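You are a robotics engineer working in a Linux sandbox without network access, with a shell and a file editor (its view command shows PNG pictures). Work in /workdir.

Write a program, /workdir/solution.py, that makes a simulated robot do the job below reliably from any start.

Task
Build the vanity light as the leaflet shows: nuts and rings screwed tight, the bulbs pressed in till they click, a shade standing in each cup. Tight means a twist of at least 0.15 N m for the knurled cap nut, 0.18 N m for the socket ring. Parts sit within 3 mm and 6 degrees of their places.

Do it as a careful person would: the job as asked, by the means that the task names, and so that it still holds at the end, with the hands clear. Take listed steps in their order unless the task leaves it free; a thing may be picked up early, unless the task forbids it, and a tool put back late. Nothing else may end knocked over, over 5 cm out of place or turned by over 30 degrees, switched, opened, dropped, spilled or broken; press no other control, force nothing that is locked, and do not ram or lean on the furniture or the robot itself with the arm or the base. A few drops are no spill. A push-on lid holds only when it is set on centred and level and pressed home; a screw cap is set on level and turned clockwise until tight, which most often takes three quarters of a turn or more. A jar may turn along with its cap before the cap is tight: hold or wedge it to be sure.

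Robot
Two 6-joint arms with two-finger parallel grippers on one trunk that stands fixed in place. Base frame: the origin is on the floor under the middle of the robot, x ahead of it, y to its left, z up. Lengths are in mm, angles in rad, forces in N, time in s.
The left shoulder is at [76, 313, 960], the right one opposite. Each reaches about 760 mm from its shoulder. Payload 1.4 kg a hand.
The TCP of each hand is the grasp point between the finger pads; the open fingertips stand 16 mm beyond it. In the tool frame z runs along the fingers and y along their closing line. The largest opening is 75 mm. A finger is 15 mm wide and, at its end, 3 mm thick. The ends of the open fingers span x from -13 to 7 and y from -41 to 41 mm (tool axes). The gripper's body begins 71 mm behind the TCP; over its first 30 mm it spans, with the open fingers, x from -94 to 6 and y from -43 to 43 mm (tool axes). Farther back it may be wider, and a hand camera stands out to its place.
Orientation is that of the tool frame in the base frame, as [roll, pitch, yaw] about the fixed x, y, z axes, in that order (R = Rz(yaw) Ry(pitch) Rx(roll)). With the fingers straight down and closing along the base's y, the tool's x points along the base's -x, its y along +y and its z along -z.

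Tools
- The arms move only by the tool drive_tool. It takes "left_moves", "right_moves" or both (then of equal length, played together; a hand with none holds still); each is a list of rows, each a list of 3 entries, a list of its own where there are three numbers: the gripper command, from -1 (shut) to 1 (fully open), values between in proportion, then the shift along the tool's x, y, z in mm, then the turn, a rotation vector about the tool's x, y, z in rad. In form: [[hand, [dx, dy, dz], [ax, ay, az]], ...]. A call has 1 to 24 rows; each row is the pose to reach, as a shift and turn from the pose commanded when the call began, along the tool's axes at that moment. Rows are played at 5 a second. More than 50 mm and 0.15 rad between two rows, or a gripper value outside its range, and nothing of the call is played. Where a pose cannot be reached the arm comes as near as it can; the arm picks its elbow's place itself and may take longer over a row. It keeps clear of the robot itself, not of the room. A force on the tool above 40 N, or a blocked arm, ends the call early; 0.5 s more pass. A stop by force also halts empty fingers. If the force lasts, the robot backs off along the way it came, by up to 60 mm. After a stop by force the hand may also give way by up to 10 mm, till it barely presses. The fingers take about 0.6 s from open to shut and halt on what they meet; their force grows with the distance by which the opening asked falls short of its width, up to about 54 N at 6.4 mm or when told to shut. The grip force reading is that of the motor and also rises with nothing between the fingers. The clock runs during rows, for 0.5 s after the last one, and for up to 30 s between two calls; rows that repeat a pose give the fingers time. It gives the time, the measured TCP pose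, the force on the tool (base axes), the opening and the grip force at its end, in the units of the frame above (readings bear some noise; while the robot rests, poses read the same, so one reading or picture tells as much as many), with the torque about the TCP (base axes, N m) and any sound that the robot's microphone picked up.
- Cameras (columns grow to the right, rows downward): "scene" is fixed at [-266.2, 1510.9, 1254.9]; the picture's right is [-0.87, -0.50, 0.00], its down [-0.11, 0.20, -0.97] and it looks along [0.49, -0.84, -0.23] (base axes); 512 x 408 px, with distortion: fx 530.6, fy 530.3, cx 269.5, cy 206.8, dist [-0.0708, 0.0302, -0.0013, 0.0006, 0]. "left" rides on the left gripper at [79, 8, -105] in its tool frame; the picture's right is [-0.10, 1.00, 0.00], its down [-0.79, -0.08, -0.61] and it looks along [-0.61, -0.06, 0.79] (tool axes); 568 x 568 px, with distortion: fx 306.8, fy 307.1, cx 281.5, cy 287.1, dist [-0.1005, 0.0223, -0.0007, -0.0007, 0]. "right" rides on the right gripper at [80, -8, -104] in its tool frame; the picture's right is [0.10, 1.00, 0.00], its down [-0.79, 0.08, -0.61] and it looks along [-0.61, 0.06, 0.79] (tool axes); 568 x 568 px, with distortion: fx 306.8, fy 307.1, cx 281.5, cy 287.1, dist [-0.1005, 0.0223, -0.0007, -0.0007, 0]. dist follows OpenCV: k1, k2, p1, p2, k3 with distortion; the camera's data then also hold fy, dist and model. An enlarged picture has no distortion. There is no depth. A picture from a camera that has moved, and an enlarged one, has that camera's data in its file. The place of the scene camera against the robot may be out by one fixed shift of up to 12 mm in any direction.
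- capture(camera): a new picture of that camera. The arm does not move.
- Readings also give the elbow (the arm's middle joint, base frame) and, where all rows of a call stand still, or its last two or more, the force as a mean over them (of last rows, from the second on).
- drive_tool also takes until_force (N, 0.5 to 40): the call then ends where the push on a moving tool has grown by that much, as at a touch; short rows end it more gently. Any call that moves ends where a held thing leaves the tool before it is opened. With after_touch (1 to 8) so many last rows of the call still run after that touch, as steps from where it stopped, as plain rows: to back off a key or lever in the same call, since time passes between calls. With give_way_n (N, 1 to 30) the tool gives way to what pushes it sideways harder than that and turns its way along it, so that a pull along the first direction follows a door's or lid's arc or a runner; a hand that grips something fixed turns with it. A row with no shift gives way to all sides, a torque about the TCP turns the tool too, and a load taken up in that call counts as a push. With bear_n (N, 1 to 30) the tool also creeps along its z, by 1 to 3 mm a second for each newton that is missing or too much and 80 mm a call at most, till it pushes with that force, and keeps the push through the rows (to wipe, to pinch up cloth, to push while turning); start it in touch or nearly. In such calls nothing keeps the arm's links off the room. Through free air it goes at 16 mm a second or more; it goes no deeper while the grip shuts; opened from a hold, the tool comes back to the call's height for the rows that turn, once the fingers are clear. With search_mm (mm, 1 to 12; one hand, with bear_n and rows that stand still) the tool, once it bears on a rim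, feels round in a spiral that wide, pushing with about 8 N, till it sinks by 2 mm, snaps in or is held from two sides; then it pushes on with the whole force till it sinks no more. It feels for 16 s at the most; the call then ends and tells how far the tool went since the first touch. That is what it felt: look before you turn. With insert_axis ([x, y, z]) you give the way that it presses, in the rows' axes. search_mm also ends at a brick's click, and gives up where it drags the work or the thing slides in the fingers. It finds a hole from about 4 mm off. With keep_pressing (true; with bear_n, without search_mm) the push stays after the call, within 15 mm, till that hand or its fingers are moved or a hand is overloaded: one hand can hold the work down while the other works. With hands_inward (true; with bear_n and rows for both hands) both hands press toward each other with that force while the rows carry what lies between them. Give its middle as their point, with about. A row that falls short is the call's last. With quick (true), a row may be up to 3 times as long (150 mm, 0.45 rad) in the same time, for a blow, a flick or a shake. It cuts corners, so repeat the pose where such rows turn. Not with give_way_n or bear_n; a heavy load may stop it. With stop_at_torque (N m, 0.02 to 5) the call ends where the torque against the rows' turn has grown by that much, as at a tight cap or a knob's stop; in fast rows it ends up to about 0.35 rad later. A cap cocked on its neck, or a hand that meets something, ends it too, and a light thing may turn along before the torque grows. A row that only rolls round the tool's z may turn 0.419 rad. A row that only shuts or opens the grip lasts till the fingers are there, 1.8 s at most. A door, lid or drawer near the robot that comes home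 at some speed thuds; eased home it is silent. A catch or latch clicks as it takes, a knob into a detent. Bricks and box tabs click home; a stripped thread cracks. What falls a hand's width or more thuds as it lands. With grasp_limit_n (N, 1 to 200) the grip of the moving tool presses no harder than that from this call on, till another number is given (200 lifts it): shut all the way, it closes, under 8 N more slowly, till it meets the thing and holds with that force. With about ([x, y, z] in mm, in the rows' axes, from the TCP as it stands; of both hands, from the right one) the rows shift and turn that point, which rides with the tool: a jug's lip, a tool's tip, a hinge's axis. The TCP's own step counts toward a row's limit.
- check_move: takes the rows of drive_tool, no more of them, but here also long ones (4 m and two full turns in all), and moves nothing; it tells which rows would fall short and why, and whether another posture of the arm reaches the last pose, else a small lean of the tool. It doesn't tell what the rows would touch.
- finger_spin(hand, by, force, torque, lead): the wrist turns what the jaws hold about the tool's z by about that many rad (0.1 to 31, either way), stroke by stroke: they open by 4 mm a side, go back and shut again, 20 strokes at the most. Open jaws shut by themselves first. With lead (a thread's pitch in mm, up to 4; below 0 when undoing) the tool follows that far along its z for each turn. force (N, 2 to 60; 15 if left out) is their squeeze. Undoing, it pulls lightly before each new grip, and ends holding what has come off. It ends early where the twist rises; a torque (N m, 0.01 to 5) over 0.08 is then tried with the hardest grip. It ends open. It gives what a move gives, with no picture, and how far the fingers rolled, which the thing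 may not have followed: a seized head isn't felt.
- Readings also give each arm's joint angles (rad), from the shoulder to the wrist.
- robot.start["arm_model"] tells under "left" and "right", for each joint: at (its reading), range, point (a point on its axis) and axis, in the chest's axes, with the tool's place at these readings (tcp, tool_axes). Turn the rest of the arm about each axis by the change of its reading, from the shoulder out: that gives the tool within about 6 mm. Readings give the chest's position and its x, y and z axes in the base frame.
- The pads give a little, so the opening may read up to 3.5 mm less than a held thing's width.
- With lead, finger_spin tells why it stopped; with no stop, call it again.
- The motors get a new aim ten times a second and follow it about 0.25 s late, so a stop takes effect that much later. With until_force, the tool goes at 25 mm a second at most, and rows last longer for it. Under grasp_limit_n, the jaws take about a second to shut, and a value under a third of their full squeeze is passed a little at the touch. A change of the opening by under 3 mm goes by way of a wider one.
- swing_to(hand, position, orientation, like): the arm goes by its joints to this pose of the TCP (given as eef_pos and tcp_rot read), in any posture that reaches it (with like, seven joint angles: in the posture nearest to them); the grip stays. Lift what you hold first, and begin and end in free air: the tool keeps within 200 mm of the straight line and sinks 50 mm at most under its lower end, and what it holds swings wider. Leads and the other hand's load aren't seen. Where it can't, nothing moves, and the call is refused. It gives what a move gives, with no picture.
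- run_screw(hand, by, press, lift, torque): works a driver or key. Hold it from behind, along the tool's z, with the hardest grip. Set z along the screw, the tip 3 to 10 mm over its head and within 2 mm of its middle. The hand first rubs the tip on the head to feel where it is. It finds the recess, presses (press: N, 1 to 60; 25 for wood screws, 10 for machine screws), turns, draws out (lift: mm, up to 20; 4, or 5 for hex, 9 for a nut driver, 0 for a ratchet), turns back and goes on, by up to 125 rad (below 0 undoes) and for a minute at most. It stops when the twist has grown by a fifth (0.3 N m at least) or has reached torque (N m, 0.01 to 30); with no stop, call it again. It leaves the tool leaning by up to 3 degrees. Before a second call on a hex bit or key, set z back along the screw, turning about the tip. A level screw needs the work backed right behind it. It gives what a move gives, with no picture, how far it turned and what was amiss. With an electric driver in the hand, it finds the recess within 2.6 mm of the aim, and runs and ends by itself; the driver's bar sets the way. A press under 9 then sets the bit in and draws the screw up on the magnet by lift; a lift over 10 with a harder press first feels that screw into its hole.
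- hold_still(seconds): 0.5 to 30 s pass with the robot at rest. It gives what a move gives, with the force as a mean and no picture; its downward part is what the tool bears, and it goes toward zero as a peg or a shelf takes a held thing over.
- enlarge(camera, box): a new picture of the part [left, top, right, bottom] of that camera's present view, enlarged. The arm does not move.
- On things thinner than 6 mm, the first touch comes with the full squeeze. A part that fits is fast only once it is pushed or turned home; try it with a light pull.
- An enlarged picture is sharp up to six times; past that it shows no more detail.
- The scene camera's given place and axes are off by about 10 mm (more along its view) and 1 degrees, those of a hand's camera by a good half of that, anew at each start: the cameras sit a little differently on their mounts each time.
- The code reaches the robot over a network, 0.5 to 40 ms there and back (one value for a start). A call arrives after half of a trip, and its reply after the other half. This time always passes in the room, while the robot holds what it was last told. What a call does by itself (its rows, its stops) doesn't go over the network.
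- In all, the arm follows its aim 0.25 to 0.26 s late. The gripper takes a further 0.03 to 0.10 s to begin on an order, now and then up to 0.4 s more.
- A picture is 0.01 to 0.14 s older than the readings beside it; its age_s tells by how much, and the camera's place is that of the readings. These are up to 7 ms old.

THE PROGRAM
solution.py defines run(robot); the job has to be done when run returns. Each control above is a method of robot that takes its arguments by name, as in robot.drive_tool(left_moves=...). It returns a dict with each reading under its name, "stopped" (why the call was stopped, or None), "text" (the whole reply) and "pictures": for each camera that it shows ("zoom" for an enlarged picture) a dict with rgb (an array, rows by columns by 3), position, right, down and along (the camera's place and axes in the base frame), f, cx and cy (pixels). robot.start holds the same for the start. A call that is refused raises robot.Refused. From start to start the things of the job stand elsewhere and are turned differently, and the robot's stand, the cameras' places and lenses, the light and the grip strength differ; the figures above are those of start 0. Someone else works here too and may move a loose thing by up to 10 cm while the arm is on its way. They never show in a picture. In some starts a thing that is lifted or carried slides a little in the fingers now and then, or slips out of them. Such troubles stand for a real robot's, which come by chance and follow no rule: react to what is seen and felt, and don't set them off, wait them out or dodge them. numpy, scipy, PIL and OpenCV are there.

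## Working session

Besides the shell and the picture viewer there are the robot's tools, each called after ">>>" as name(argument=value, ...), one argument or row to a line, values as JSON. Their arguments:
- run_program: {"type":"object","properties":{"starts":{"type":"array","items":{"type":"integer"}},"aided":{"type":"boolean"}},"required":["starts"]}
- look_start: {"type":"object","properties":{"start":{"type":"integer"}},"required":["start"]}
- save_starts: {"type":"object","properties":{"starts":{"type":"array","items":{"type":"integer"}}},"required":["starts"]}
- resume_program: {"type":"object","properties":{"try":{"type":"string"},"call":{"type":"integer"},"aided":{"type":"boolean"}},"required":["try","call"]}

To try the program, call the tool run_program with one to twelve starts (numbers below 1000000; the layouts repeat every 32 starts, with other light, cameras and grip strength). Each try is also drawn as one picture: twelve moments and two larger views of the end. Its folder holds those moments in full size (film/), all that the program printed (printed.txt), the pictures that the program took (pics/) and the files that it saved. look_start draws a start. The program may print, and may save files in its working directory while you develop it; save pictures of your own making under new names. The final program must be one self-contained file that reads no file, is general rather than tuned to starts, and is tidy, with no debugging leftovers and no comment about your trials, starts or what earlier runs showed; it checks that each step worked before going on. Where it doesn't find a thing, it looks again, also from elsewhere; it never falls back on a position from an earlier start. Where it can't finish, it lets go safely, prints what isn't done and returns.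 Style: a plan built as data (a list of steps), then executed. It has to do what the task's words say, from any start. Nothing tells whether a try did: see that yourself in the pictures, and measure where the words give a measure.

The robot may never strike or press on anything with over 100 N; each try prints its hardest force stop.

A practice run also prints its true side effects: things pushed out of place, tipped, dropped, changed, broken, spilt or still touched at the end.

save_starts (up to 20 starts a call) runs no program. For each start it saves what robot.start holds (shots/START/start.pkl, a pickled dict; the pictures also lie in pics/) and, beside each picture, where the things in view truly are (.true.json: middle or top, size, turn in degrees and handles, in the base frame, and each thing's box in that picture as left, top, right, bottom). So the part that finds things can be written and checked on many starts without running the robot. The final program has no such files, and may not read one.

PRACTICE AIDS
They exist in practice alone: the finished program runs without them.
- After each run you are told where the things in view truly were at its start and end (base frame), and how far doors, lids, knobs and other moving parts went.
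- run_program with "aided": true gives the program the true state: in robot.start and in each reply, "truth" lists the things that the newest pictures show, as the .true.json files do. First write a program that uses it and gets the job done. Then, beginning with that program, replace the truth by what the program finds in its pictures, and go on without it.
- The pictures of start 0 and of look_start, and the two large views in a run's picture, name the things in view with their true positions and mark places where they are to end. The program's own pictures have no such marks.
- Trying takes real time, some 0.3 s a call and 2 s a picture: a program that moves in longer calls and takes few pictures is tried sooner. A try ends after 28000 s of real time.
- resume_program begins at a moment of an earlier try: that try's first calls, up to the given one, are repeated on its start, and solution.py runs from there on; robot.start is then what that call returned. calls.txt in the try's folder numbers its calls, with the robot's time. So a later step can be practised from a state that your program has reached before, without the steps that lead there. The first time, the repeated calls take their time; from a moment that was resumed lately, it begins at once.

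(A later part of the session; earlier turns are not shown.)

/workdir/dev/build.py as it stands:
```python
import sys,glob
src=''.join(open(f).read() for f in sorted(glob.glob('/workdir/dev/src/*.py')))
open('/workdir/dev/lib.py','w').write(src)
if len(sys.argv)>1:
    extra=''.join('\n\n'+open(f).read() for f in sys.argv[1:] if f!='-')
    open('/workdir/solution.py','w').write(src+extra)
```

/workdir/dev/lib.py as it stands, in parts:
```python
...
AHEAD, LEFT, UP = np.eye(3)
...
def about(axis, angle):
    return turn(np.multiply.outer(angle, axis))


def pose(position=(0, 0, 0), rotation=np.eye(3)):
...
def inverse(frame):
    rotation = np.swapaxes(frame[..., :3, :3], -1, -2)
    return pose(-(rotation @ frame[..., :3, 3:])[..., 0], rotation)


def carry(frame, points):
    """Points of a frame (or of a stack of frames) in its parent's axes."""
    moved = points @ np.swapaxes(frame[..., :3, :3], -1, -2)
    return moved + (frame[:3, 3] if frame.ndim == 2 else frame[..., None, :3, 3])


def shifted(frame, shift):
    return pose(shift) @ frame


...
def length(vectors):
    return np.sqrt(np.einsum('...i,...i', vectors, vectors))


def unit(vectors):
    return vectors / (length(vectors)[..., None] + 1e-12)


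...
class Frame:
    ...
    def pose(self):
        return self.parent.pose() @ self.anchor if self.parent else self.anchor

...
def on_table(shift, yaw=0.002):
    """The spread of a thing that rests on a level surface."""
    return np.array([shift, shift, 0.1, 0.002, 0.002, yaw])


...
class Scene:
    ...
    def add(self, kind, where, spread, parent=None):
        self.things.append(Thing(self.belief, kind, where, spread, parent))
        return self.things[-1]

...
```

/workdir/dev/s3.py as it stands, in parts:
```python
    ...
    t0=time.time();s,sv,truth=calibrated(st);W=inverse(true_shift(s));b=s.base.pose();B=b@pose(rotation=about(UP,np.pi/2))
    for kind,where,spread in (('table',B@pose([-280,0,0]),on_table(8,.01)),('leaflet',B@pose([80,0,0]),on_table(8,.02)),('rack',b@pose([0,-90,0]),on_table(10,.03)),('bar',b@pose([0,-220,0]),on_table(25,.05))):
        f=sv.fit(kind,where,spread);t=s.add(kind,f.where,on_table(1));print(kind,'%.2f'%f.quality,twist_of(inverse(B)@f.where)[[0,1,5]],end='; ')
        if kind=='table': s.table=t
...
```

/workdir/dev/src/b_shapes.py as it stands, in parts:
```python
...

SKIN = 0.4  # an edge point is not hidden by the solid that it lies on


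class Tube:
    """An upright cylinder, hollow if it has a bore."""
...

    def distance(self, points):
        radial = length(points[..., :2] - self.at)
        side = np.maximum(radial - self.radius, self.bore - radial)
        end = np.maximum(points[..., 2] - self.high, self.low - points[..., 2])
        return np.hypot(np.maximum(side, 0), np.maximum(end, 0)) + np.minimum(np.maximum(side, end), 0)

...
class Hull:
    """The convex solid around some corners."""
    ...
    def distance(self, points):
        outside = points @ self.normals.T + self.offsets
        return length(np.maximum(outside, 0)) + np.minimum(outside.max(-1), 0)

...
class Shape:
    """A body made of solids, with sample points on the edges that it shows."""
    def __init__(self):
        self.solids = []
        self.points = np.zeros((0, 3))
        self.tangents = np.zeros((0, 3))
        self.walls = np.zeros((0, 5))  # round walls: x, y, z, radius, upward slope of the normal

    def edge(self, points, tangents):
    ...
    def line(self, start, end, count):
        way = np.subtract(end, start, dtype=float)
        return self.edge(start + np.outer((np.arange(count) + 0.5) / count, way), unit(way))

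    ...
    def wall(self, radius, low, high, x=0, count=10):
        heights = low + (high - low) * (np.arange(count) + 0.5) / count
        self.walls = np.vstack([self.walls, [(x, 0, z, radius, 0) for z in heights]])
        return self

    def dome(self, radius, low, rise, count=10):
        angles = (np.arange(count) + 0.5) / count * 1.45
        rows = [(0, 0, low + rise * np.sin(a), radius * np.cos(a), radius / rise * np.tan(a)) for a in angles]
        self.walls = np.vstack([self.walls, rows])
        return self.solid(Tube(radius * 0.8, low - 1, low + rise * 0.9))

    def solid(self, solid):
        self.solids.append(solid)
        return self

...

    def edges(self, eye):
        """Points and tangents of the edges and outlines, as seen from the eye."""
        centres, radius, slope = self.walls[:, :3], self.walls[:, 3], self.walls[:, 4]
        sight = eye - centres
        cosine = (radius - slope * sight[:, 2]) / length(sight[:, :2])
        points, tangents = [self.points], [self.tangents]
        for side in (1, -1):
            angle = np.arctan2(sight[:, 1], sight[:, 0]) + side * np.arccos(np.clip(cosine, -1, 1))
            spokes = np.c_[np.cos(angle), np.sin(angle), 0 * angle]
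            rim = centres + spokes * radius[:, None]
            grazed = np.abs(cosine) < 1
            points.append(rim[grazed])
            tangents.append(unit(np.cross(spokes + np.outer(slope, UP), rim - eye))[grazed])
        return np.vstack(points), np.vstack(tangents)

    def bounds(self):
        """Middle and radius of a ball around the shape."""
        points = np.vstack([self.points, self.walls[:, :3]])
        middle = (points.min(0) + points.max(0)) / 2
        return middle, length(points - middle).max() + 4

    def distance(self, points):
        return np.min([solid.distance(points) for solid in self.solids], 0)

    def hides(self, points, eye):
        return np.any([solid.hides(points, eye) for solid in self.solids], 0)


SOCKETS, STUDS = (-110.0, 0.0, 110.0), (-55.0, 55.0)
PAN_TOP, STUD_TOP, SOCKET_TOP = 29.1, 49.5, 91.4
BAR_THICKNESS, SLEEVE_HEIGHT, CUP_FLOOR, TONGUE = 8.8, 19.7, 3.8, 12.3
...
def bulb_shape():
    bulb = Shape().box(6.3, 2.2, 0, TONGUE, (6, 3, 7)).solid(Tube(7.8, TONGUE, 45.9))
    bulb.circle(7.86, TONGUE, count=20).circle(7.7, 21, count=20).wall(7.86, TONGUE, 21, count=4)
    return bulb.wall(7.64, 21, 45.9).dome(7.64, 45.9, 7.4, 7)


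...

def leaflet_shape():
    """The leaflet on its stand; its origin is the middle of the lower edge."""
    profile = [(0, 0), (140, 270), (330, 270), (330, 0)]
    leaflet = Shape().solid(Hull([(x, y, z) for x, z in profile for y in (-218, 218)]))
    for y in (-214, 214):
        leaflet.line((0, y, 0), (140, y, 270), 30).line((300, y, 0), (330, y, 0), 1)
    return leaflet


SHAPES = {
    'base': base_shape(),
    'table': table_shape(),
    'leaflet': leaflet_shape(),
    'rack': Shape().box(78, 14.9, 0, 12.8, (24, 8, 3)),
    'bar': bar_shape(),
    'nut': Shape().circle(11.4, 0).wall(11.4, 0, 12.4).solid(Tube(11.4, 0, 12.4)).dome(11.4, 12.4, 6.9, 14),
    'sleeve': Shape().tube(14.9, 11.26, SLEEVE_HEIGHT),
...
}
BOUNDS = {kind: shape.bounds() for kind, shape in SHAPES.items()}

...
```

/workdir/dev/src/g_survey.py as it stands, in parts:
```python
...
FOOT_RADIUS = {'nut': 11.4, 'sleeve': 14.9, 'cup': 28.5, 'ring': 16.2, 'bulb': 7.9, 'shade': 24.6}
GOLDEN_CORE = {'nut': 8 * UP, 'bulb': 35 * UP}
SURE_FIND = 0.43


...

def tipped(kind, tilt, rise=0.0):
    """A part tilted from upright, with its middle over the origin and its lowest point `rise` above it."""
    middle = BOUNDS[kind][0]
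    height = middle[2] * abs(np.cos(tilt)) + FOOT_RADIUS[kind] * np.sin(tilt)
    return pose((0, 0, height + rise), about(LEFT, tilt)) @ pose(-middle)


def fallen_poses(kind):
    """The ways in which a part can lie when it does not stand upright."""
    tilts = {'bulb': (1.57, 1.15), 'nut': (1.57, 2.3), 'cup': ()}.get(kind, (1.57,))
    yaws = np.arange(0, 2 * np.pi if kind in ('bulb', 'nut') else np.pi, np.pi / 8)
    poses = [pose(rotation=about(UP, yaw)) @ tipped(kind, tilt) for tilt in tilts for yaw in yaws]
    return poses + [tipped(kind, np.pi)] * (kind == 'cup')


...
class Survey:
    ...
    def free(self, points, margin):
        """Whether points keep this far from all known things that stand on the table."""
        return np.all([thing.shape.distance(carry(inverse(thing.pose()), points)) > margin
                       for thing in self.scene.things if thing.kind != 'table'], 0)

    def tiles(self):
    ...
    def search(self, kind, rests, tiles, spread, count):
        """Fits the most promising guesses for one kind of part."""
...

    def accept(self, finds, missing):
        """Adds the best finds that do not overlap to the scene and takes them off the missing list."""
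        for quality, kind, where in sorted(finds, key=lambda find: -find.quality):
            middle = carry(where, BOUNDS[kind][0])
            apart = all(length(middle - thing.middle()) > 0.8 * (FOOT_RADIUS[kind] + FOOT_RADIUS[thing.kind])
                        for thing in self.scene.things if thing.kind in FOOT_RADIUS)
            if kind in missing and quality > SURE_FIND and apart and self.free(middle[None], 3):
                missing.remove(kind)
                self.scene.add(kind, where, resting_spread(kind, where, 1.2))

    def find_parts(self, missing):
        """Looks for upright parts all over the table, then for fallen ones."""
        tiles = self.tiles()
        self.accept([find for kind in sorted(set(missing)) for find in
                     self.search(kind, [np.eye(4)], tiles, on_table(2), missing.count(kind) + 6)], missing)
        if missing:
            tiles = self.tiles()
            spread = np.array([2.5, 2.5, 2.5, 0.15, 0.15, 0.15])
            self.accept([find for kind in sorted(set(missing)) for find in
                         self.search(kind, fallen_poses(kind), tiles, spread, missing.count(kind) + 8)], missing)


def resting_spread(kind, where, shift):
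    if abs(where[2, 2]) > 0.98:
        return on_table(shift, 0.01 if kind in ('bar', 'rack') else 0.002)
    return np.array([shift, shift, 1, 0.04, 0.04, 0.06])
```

View /workdir/view/m.png

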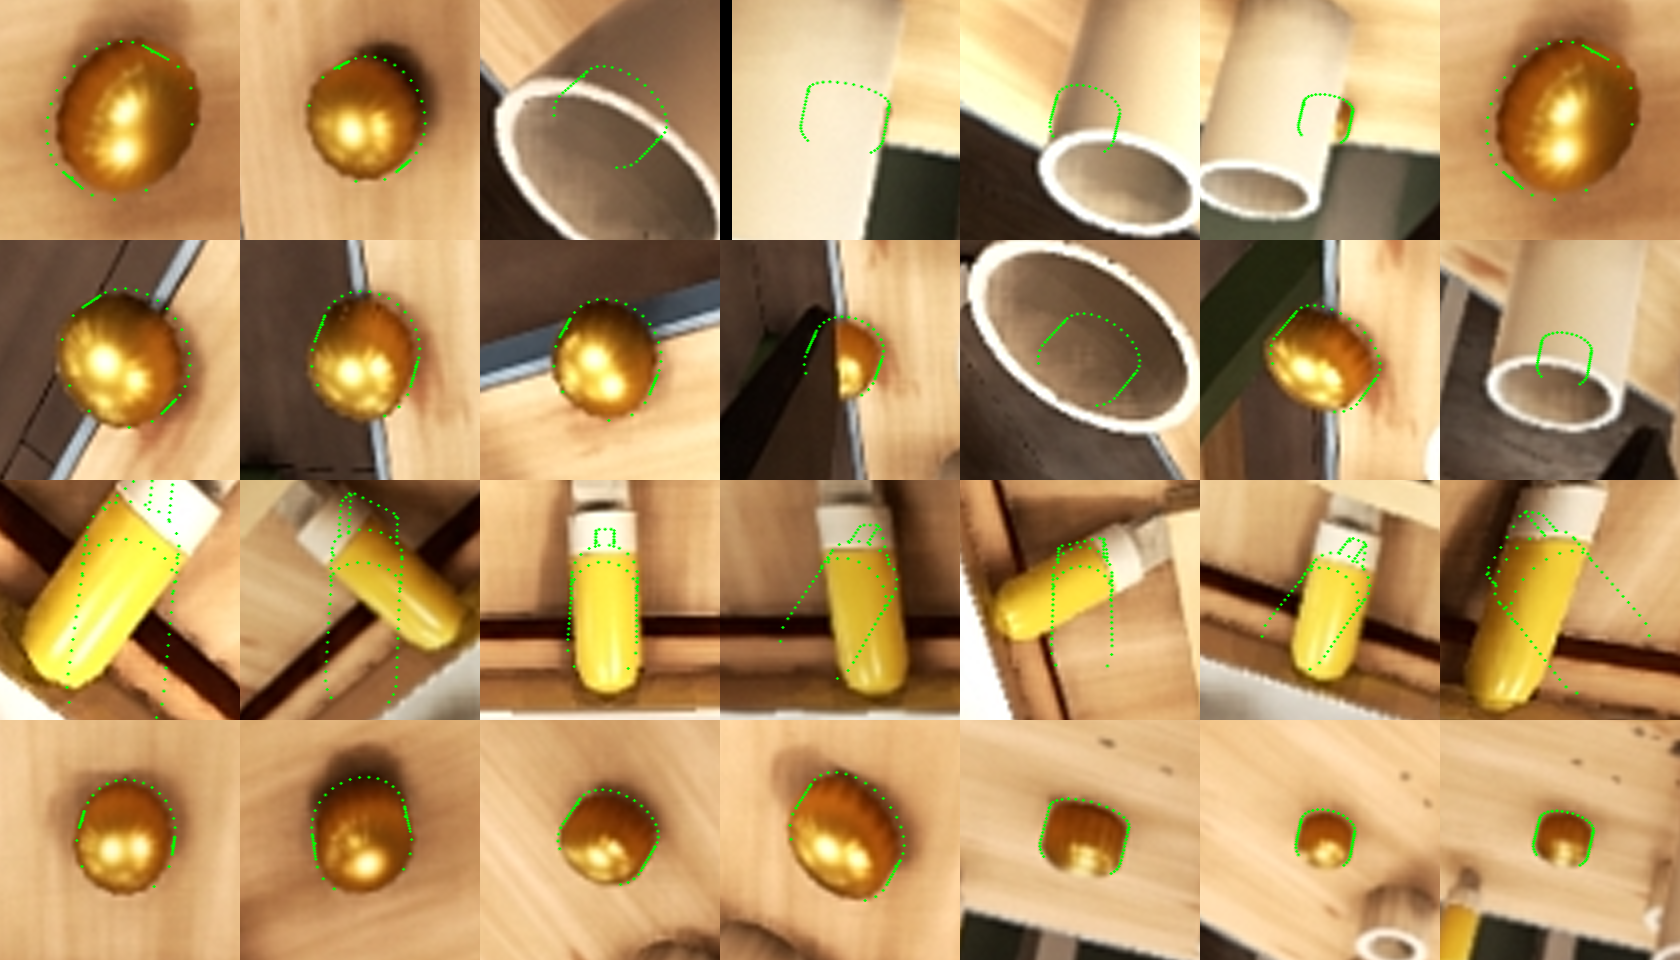

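```bash
cd /workdir; python3 - <<'E'
p='dev/src/b_shapes.py';s=open(p).read()
s=s.replace("        self.walls = np.zeros((0, 5))  # round walls: x, y, z, radius, upward slope of the normal\n","        self.walls = np.zeros((0, 4))  # points on the axes of round walls, and their radii\n        self.domes = []\n")
s=s.replace("[(x, 0, z, radius, 0) for z in heights]","[(x, 0, z, radius) for z in heights]")
a=s.index("    def dome(");b=s.index("    def solid(")
s=s[:a]+'''    def dome(self, radius, low, rise):
        self.domes.append((low * UP, np.array([radius, radius, rise])))
        return self.solid(Tube(radius * 0.7, low - 1, low + rise * 0.72))

'''+s[b:]
a=s.index("    def edges(");b=s.index("    def distance(self, points):\n        return np.min")
s=s[:a]+'''    def edges(self, eye):
        """Points and tangents of the edges and outlines, as seen from the eye."""
        centres, radius = self.walls[:, :3], self.walls[:, 3:]
        sight = eye - centres
        half_angle = np.arccos(np.minimum(radius[:, 0] / length(sight[:, :2]), 1))
        points, tangents = [self.points], [self.tangents]
        for side in (1, -1):
            angle = np.arctan2(sight[:, 1], sight[:, 0]) + side * half_angle
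            points.append(centres + radius * np.c_[np.cos(angle), np.sin(angle), 0 * angle])
            tangents.append(0 * centres + UP)
        for centre, radii in self.domes:
            sight = (eye - centre) / radii
            first = unit(np.cross(sight, UP))
            spokes = CIRCLE @ [first, unit(np.cross(sight, first))]
            rim = sight / (sight @ sight) + spokes * np.sqrt(max(1 - 1 / (sight @ sight), 0))
            points.append((centre + rim * radii)[rim[:, 2] > 0])
            tangents.append(unit(np.cross(sight, spokes) * radii)[rim[:, 2] > 0])
        return np.vstack(points), np.vstack(tangents)

    def skin(self):
        """Points all over the shape's outside."""
        return np.vstack([self.points] + [self.edges(1e4 * way)[0][len(self.points):] for way in (AHEAD, LEFT)])

    def bounds(self):
        """Middle and radius of a ball around the shape."""
        skin = self.skin()
        middle = (skin.min(0) + skin.max(0)) / 2
        return middle, length(skin - middle).max()

'''+s[b:]
s=s.replace("SKIN = 0.4  # an edge point is not hidden by the solid that it lies on\n","SKIN = 0.4  # an edge point is not hidden by the solid that it lies on\nCIRCLE = about(UP, np.linspace(0, 2 * np.pi, 32, endpoint=False))[:, :2, 0]\n")
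s=s.replace(".dome(7.64, 45.9, 7.4, 7)",".dome(7.64, 45.9, 7.4)").replace(".dome(11.4, 12.4, 6.9, 14)",".dome(11.4, 12.4, 6.9)")
a=s.index("def leaflet_shape");b=s.index("SHAPES = {")
s=s[:a]+'''def leaflet_shape(side):
    """One half of the leaflet on its stand; its origin is the lower corner."""
    profile = [(0, 0), (150, 280), (450, 280), (450, 0)]
    half = Shape().solid(Hull([(x, y, z) for x, z in profile for y in (0, -side * 240)]))
    return half.line((0, 0, 0), (107, 0, 200), 40).line((0, 0, 1), (0, -side * 80, 1), 24)


'''+s[b:]
s=s.replace("    'leaflet': leaflet_shape(),\n","    'left leaflet': leaflet_shape(1),\n    'right leaflet': leaflet_shape(-1),\n")
s=s.replace("BOUNDS = {kind: shape.bounds() for kind, shape in SHAPES.items()}","BOUNDS = {kind: shape.bounds() for kind, shape in SHAPES.items()}")
open(p,'w').write(s)
p='dev/src/g_survey.py';s=open(p).read()
a=s.index("def tipped");b=s.index("def fallen_poses")
s=s[:a]+'''def tipped(kind, tilt):
    """A part tilted from upright, with its middle over the origin and its lowest point level with it."""
    where = pose(rotation=about(LEFT, tilt)) @ pose(-BOUNDS[kind][0])
    return shifted(where, -carry(where, SHAPES[kind].skin())[:, 2].min() * UP)


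'''+s[b:]
s=s.replace('''        return np.all([thing.shape.distance(carry(inverse(thing.pose()), points)) > margin
                       for thing in self.scene.things if thing.kind != 'table'], 0)
''','''        gaps = [np.minimum(thing.shape.distance(carry(inverse(thing.pose()), points)),
                           length((points - thing.middle())[:, :2]) - FOOT_RADIUS.get(thing.kind, 0))
                for thing in self.scene.things if thing.kind != 'table']
        return np.min(gaps, 0) > margin
''')
a=s.index("    def accept(");b=s.index("def resting_spread")
s=s[:a]+'''    def accept(self, finds, missing):
        """Adds the best finds that do not overlap to the scene and takes them off the missing list."""
        for quality, kind, where in sorted(finds, key=lambda find: -find.quality):
            sure = quality > (0.37 if kind in GOLDEN_CORE else 0.45)
            if kind in missing and sure and self.free(carry(where, BOUNDS[kind][0][None]), 3)[0]:
                missing.remove(kind)
                self.scene.add(kind, where, resting_spread(kind, where, 1.2))

    def find_parts(self, missing):
        """Looks for upright parts, the large ones first as they hide others, then for fallen ones."""
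        rounds = [({'shade', 'cup'}, False), ({'ring', 'sleeve'}, False), (FOOT_RADIUS, False), (FOOT_RADIUS, True)]
        for kinds, fallen in rounds:
            sought = sorted(set(missing) & set(kinds))
            tiles = self.tiles() if sought else []
            spread = np.repeat([2.5, 0.15], 3) if fallen else on_table(2)
            self.accept([find for kind in sought for find in self.search(
                kind, fallen_poses(kind) if fallen else [np.eye(4)], tiles, spread, missing.count(kind) + 6)], missing)


'''+s[b:]
s=s.replace("SURE_FIND = 0.43\n","")
open(p,'w').write(s)
p='dev/s3.py';s=open(p).read()
s=s.replace("('leaflet',B@pose([80,0,0]),on_table(8,.02))","('left leaflet',B@pose([70,195,0]),[12,12,.1,.002,.04,.005]),('right leaflet',B@pose([70,-195,0]),[12,12,.1,.002,.04,.005])").replace("[[0,1,5]]","[[0,1,4,5]]")
open(p,'w').write(s)
E
python3 dev/build.py; python3 dev/s3.py 0 14 8 15
```

```text
table 0.75 [-279.93    1.93   -0.      0.  ]; left leaflet 0.67 [ 58.78 176.58   0.02   0.01]; right leaflet 0.17 [  86.19 -199.94    0.1     0.  ]; rack 0.71 [-90.14  -0.     0.    -1.57]; bar 0.75 [-210.6    24.86   -0.     -1.57]; 
  taken cu0.64 cu0.65 cu0.59 sh0.66 sh0.66 sh0.74
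  rest sh0.18(672,-179) cu0.16(600,-265) cu0.16(591,-265) cu0.16(377,149) sh0.14(881,215) cu0.14(376,-66) cu0.13(376,41)
  taken ri0.78 ri0.73 ri0.73 sl0.73 sl0.79 sl0.76
  rest sl0.28(438,45) sl0.19(383,-283) ri0.17(384,-282)
  taken bu0.53 bu0.52 bu0.51 nu0.81 nu0.65
  rest nu0.27(610,193) nu0.25(360,284)
  taken 
  rest 
0 missing [] err [0.4 1.4 1.1 1.  0.6 1.3 1.4 1.  2.  1.9 0.5 2.1 0.9 0.8 0.2 0.7] 19.0 s
table 0.75 [-279.89   -0.74    0.     -0.  ]; left leaflet 0.67 [ 63.97 196.65   0.02  -0.  ]; right leaflet 0.51 [  56.15 -204.57   -0.02   -0.01]; rack 0.74 [-90.     0.03   0.    -1.57]; bar 0.80 [-216.69   27.18    0.     -1.58]; 
  taken cu0.62 cu0.67 cu0.60 sh0.74 sh0.75 sh0.67
  rest cu0.21(483,74) cu0.19(423,-3) cu0.19(477,-126) cu0.17(422,-114) cu0.16(405,240) cu0.15(555,185) sh0.11(930,169)
  taken ri0.69 ri0.69 ri0.69 sl0.76 sl0.76 sl0.77
  rest sl0.26(654,-200) sl0.21(474,-261) ri0.18(627,-204) ri0.17(653,-201) ri0.16(473,-263) sl0.10(484,287)
  taken bu0.60 bu0.56 bu0.50 nu0.63 nu0.74
  rest nu0.21(444,-381) nu0.14(513,-54) nu0.13(556,194) nu0.00(647,-198)
  taken 
  rest 
14 missing [] err [0.4 0.6 0.7 0.8 0.4 0.5 1.1 0.7 0.6 0.4 1.4 0.7 1.  1.  0.8 0.5] 20.8 s
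table 0.70 [-279.87    1.06   -0.      0.  ]; left leaflet 0.66 [ 48.   189.02   0.02   0.01]; right leaflet 0.17 [  87.58 -211.49    0.07    0.  ]; rack 0.76 [-90.15   0.12   0.    -1.57]; bar 0.74 [-220.97    0.25    0.     -1.49]; 
  taken cu0.61 cu0.57 cu0.63 sh0.72 sh0.70 sh0.72
  rest sh0.27(823,169) cu0.21(321,-178) sh0.19(615,-210) cu0.18(307,-27) cu0.17(316,-141) cu0.16(301,80)
  taken ri0.72 ri0.63 ri0.62 sl0.76 sl0.71 sl0.74
  rest sl0.21(451,184) ri0.21(448,185) sl0.19(372,-258)
  taken bu0.64 bu0.51 nu0.74 nu0.74
  rest nu0.25(506,-208) nu0.19(469,89) nu0.18(475,81) nu0.17(529,-333)
  taken bu0.53
  rest bu0.45(501,138) bu0.30(501,-102) bu0.24(546,-213) bu0.20(564,7) bu0.12(495,302)
8 missing [] err [0.5 1.3 0.9 1.  0.7 0.8 0.5 0.8 1.1 1.3 0.9 0.7 0.4 1.3 0.7 0.7] 32.2 s
table 0.76 [-279.57   -0.38   -0.     -0.  ]; left leaflet 0.67 [ 69.59 201.43   0.03   0.  ]; right leaflet 0.18 [  99.69 -197.43   -0.05   -0.  ]; rack 0.78 [-90.05   0.02   0.    -1.57]; bar 0.74 [-217.4    -7.89    0.     -1.54]; 
  taken cu0.67 cu0.64 cu0.63 sh0.77 sh0.79 sh0.71
  rest cu0.21(311,137) cu0.16(314,9) cu0.16(311,123) cu0.16(406,-287) sh0.15(626,-106) cu0.14(317,-107) sh0.10(277,-181)
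  taken ri0.77 ri0.71 ri0.58 sl0.74 sl0.79 sl0.76
  rest sl0.22(526,-324) sl0.18(674,292) ri0.13(559,-252) ri0.13(671,292) ri0.11(567,-85)
  taken bu0.63 bu0.55 nu0.68 nu0.55
  rest bu0.25(493,-177) nu0.23(554,192) bu0.17(482,-49) nu0.17(480,-54)
  taken bu0.60
  rest bu0.35(503,68) bu0.21(501,93) bu0.21(500,-20) bu0.20(528,201) bu0.19(512,50) bu0.16(502,-121)
15 missing [] err [0.2 1.  0.5 0.8 0.3 0.5 0.8 0.7 0.7 0.5 1.8 0.9 0.5 0.6 0.9 0.7] 38.7 s
```

View /workdir/view/m.png

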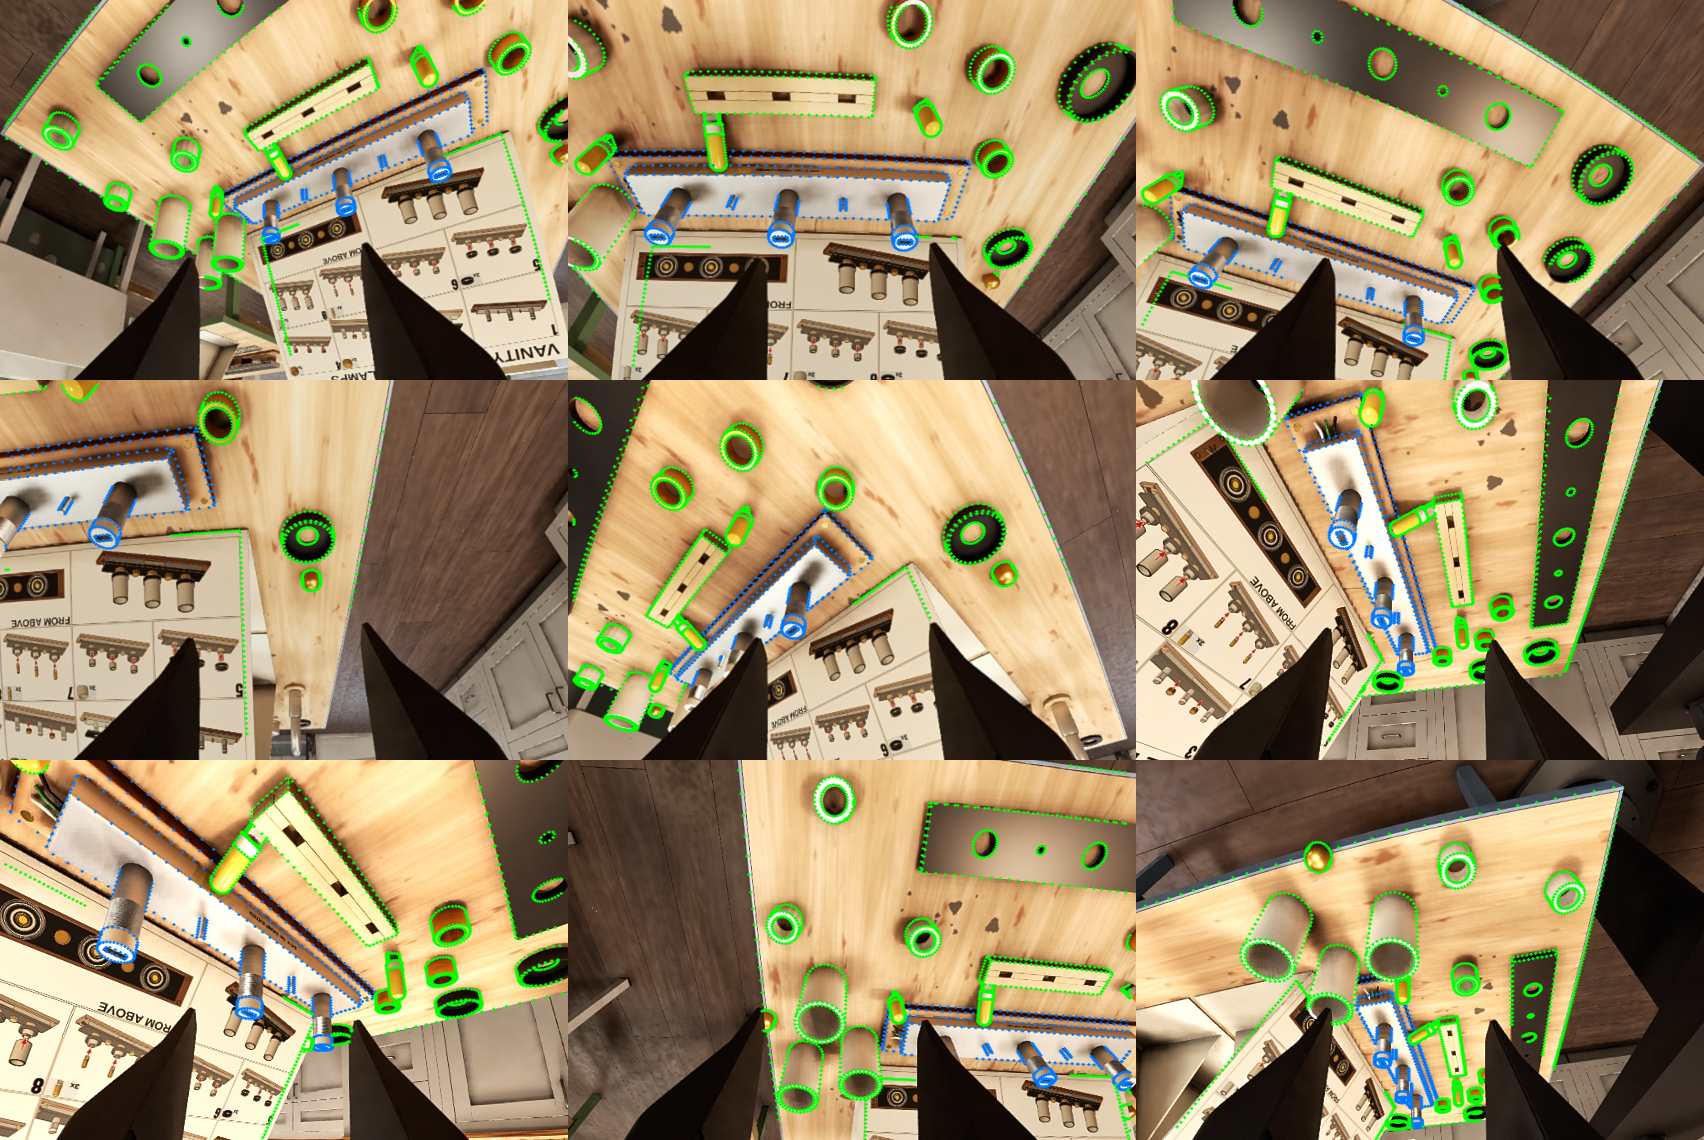

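```bash
cd /workdir; ls; ls dev dev/src; wc -l dev/src/*; cat dev/build.py; cat dev/src/a_geometry.py
```

```text
dev
pics
runs
shots
solution.py
start0
view
dev:
build.py
c1.pkl
c1.py
c2.py
c3.py
c3_14.pkl
c3_2.pkl
c3_9.pkl
c4.py
f1.py
f2.py
g1.pkl
g1.py
g2.py
g3.pkl
g3.py
gfit.py
k1.py
k2.py
k3.py
kin.py
kin0.py
lib.py
mont.py
s1.py
s2.py
s3.py
s4.py
src
t1.py
t2.py
t3.py
t4.py
t5.py
tile.py
u.py
vis0.py
x_survey.py

dev/src:
a_geometry.py
b_shapes.py
c_vision.py
d_belief.py
e_arm.py
f_scene.py
g_survey.py
  162 dev/src/a_geometry.py
  234 dev/src/b_shapes.py
  154 dev/src/c_vision.py
   86 dev/src/d_belief.py
  161 dev/src/e_arm.py
   56 dev/src/f_scene.py
  171 dev/src/g_survey.py
 1024 total
import sys,glob
src=''.join(open(f).read() for f in sorted(glob.glob('/workdir/dev/src/*.py')))
open('/workdir/dev/lib.py','w').write(src)
if len(sys.argv)>1:
    extra=''.join('\n\n'+open(f).read() for f in sys.argv[1:] if f!='-')
    open('/workdir/solution.py','w').write(src+extra)
"""Builds the three-lamp vanity light.

The hand cameras find the parts by the outlines of their known shapes. One
Kalman filter holds the poses of all things together with the errors of both
arms, so every picture also calibrates the robot. The job itself is the list
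PLAN at the end. Lengths are in mm, angles in rad, forces in N.
"""
from collections import namedtuple

import cv2
import numpy as np
from scipy.spatial import ConvexHull
from scipy.spatial.transform import Rotation

cv2.setNumThreads(1)

TABLE_HEIGHT = 740.0
AHEAD, LEFT, UP = np.eye(3)


class Trouble(Exception):
    """A step did not go as planned; it may work when tried again."""


# --------------------------------------------------------------------------
# Poses and twists
# --------------------------------------------------------------------------

def turn(vector):
    """Rotation matrices of rotation vectors."""
    vector = np.array(vector, float)
    matrices = Rotation.from_rotvec(vector.reshape(-1, 3)).as_matrix()
    return matrices.reshape(vector.shape[:-1] + (3, 3))


def about(axis, angle):
    return turn(np.multiply.outer(angle, axis))


def pose(position=(0, 0, 0), rotation=np.eye(3)):
    count = np.broadcast_shapes(np.shape(position)[:-1], np.shape(rotation)[:-2])
    result = np.zeros(count + (4, 4))
    result[..., :3, :3] = rotation
    result[..., :3, 3] = position
    result[..., 3, 3] = 1
    return result


def inverse(frame):
    rotation = np.swapaxes(frame[..., :3, :3], -1, -2)
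    return pose(-(rotation @ frame[..., :3, 3:])[..., 0], rotation)


def carry(frame, points):
    """Points of a frame (or of a stack of frames) in its parent's axes."""
    moved = points @ np.swapaxes(frame[..., :3, :3], -1, -2)
    return moved + (frame[:3, 3] if frame.ndim == 2 else frame[..., None, :3, 3])


def shifted(frame, shift):
    return pose(shift) @ frame


def twisted(twist):
    """The pose reached by a shift and a rotation vector."""
    return pose(twist[..., :3], turn(twist[..., 3:]))


def twist_of(frame):
    return np.r_[frame[:3, 3], Rotation.from_matrix(frame[:3, :3]).as_rotvec()]


def adjoint(frame):
    """Maps twists in a frame's axes to twists in its parent's axes."""
    rotation = frame[:3, :3]
    result = np.zeros((6, 6))
    result[:3, :3] = result[3:, 3:] = rotation
    result[:3, 3:] = np.cross(frame[:3, 3], rotation.T).T
    return result


def length(vectors):
    return np.sqrt(np.einsum('...i,...i', vectors, vectors))


def unit(vectors):
    return vectors / (length(vectors)[..., None] + 1e-12)


def tool_axes(heading, tilt, lean=0.0):
    """Fingers down, tilted outward along the heading, then leant to a side."""
    return about(UP, heading) @ about(AHEAD, lean) @ about(-LEFT, tilt) @ np.diag([-1.0, 1.0, -1.0])


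# --------------------------------------------------------------------------
# Arm geometry. Joints: base yaw, shoulder, elbow, wrist pitch, swing, roll.
# --------------------------------------------------------------------------

SHOULDER_OUT, UPPER_ARM, FOREARM, WRIST_DROP = 20.0, 264.0, np.array([245.0, 0.0, 60.0]), 74.0
WRIST_TO_TCP = np.array([44.0, 0.0, 166.3])
STRAIGHT_ELBOW = -np.arctan2(FOREARM[0], FOREARM[2])
JOINT_LOW = np.array([-1.9, -1.45, STRAIGHT_ELBOW + 0.16, -3.04, -1.47, -2.0])
JOINT_HIGH = np.array([1.9, 1.95, 1.35, -0.1, 1.47, 2.0])
DOWNWARD = np.diag([-1.0, 1.0, -1.0])


def chain(joints):
    """Tool pose and each joint's point and axis, seen from the arm's mount."""
    q = np.moveaxis(np.asarray(joints), -1, 0)
    plane = about(UP, q[0])
    upper, fore, wrist = plane @ about(LEFT, np.cumsum(q[1:4], 0))
    swung = wrist @ about(AHEAD, q[4])
    axes = swung @ about(UP, q[5]) @ DOWNWARD
    shoulder = plane[..., 0] * SHOULDER_OUT
    elbow = shoulder + upper[..., 2] * UPPER_ARM
    knuckle = elbow + fore @ FOREARM
    centre = knuckle - wrist[..., 2] * WRIST_DROP
    points = np.stack([0 * shoulder, shoulder, elbow, knuckle, centre, centre], -2)
    hinges = np.stack([plane[..., 2]] + [plane[..., 1]] * 3 + [wrist[..., 0], swung[..., 2]], -2)
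    return pose(centre + axes @ WRIST_TO_TCP, axes), points, hinges


def joint_twists(joints):
    """The tool's twist for a unit turn of each joint, seen from the mount."""
    _, points, hinges = chain(joints)
    return np.vstack([np.cross(points, hinges).T, hinges.T])


def joints_for(tool):
    """Joints for tool poses seen from the mount; out of reach, the elbow is straight."""
    axes = tool[..., :3, :3]
    centre = tool[..., :3, 3] - axes @ WRIST_TO_TCP
    yaw = np.arctan2(centre[..., 1], centre[..., 0])
    wrist = about(UP, -yaw) @ axes @ DOWNWARD
    pitch = np.arctan2(wrist[..., 0, 2], wrist[..., 2, 2])
    swing = -np.arcsin(np.clip(wrist[..., 1, 2], -1, 1))
    roll = np.arctan2(wrist[..., 1, 0], wrist[..., 1, 1])
    out = length(centre[..., :2]) - SHOULDER_OUT + WRIST_DROP * np.sin(pitch)
    up = centre[..., 2] + WRIST_DROP * np.cos(pitch)
    fore = length(FOREARM)
    bend = np.arccos(np.clip((out ** 2 + up ** 2 - UPPER_ARM ** 2 - fore ** 2) / (2 * UPPER_ARM * fore), -1, 1))
    shoulder = np.arctan2(out, up) - np.arctan2(fore * np.sin(bend), UPPER_ARM + fore * np.cos(bend))
    elbow = bend + STRAIGHT_ELBOW
    return np.stack([yaw, shoulder, elbow, pitch - shoulder - elbow, swing, roll], -1)


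def joint_room(joints):
    """How far the joints are from the nearest limit; negative beyond it."""
    return np.minimum(joints - JOINT_LOW, JOINT_HIGH - joints).min(-1)


def gravity_torques(joints):
    """The torques (N m) that the arm's own weight puts on its joints."""
    tool, points, hinges = chain(joints)
    hand = tool[..., :3, 3] + tool[..., :3, :3] @ [-35.0, 0.0, -110.0]
    links = [(1, 1.2, points[..., 1:3, :].mean(-2)), (2, 1.0, points[..., 2:4, :].mean(-2)),
             (3, 0.4, points[..., 3:5, :].mean(-2)), (5, 1.0, hand)]
    torques = 0
    for last_joint, mass, centre in links:
        moments = np.cross(centre[..., None, :] - points, -0.00981 * mass * UP)
        torques = torques + (moments * hinges).sum(-1) * (np.arange(6) <= last_joint)
    return torques
```

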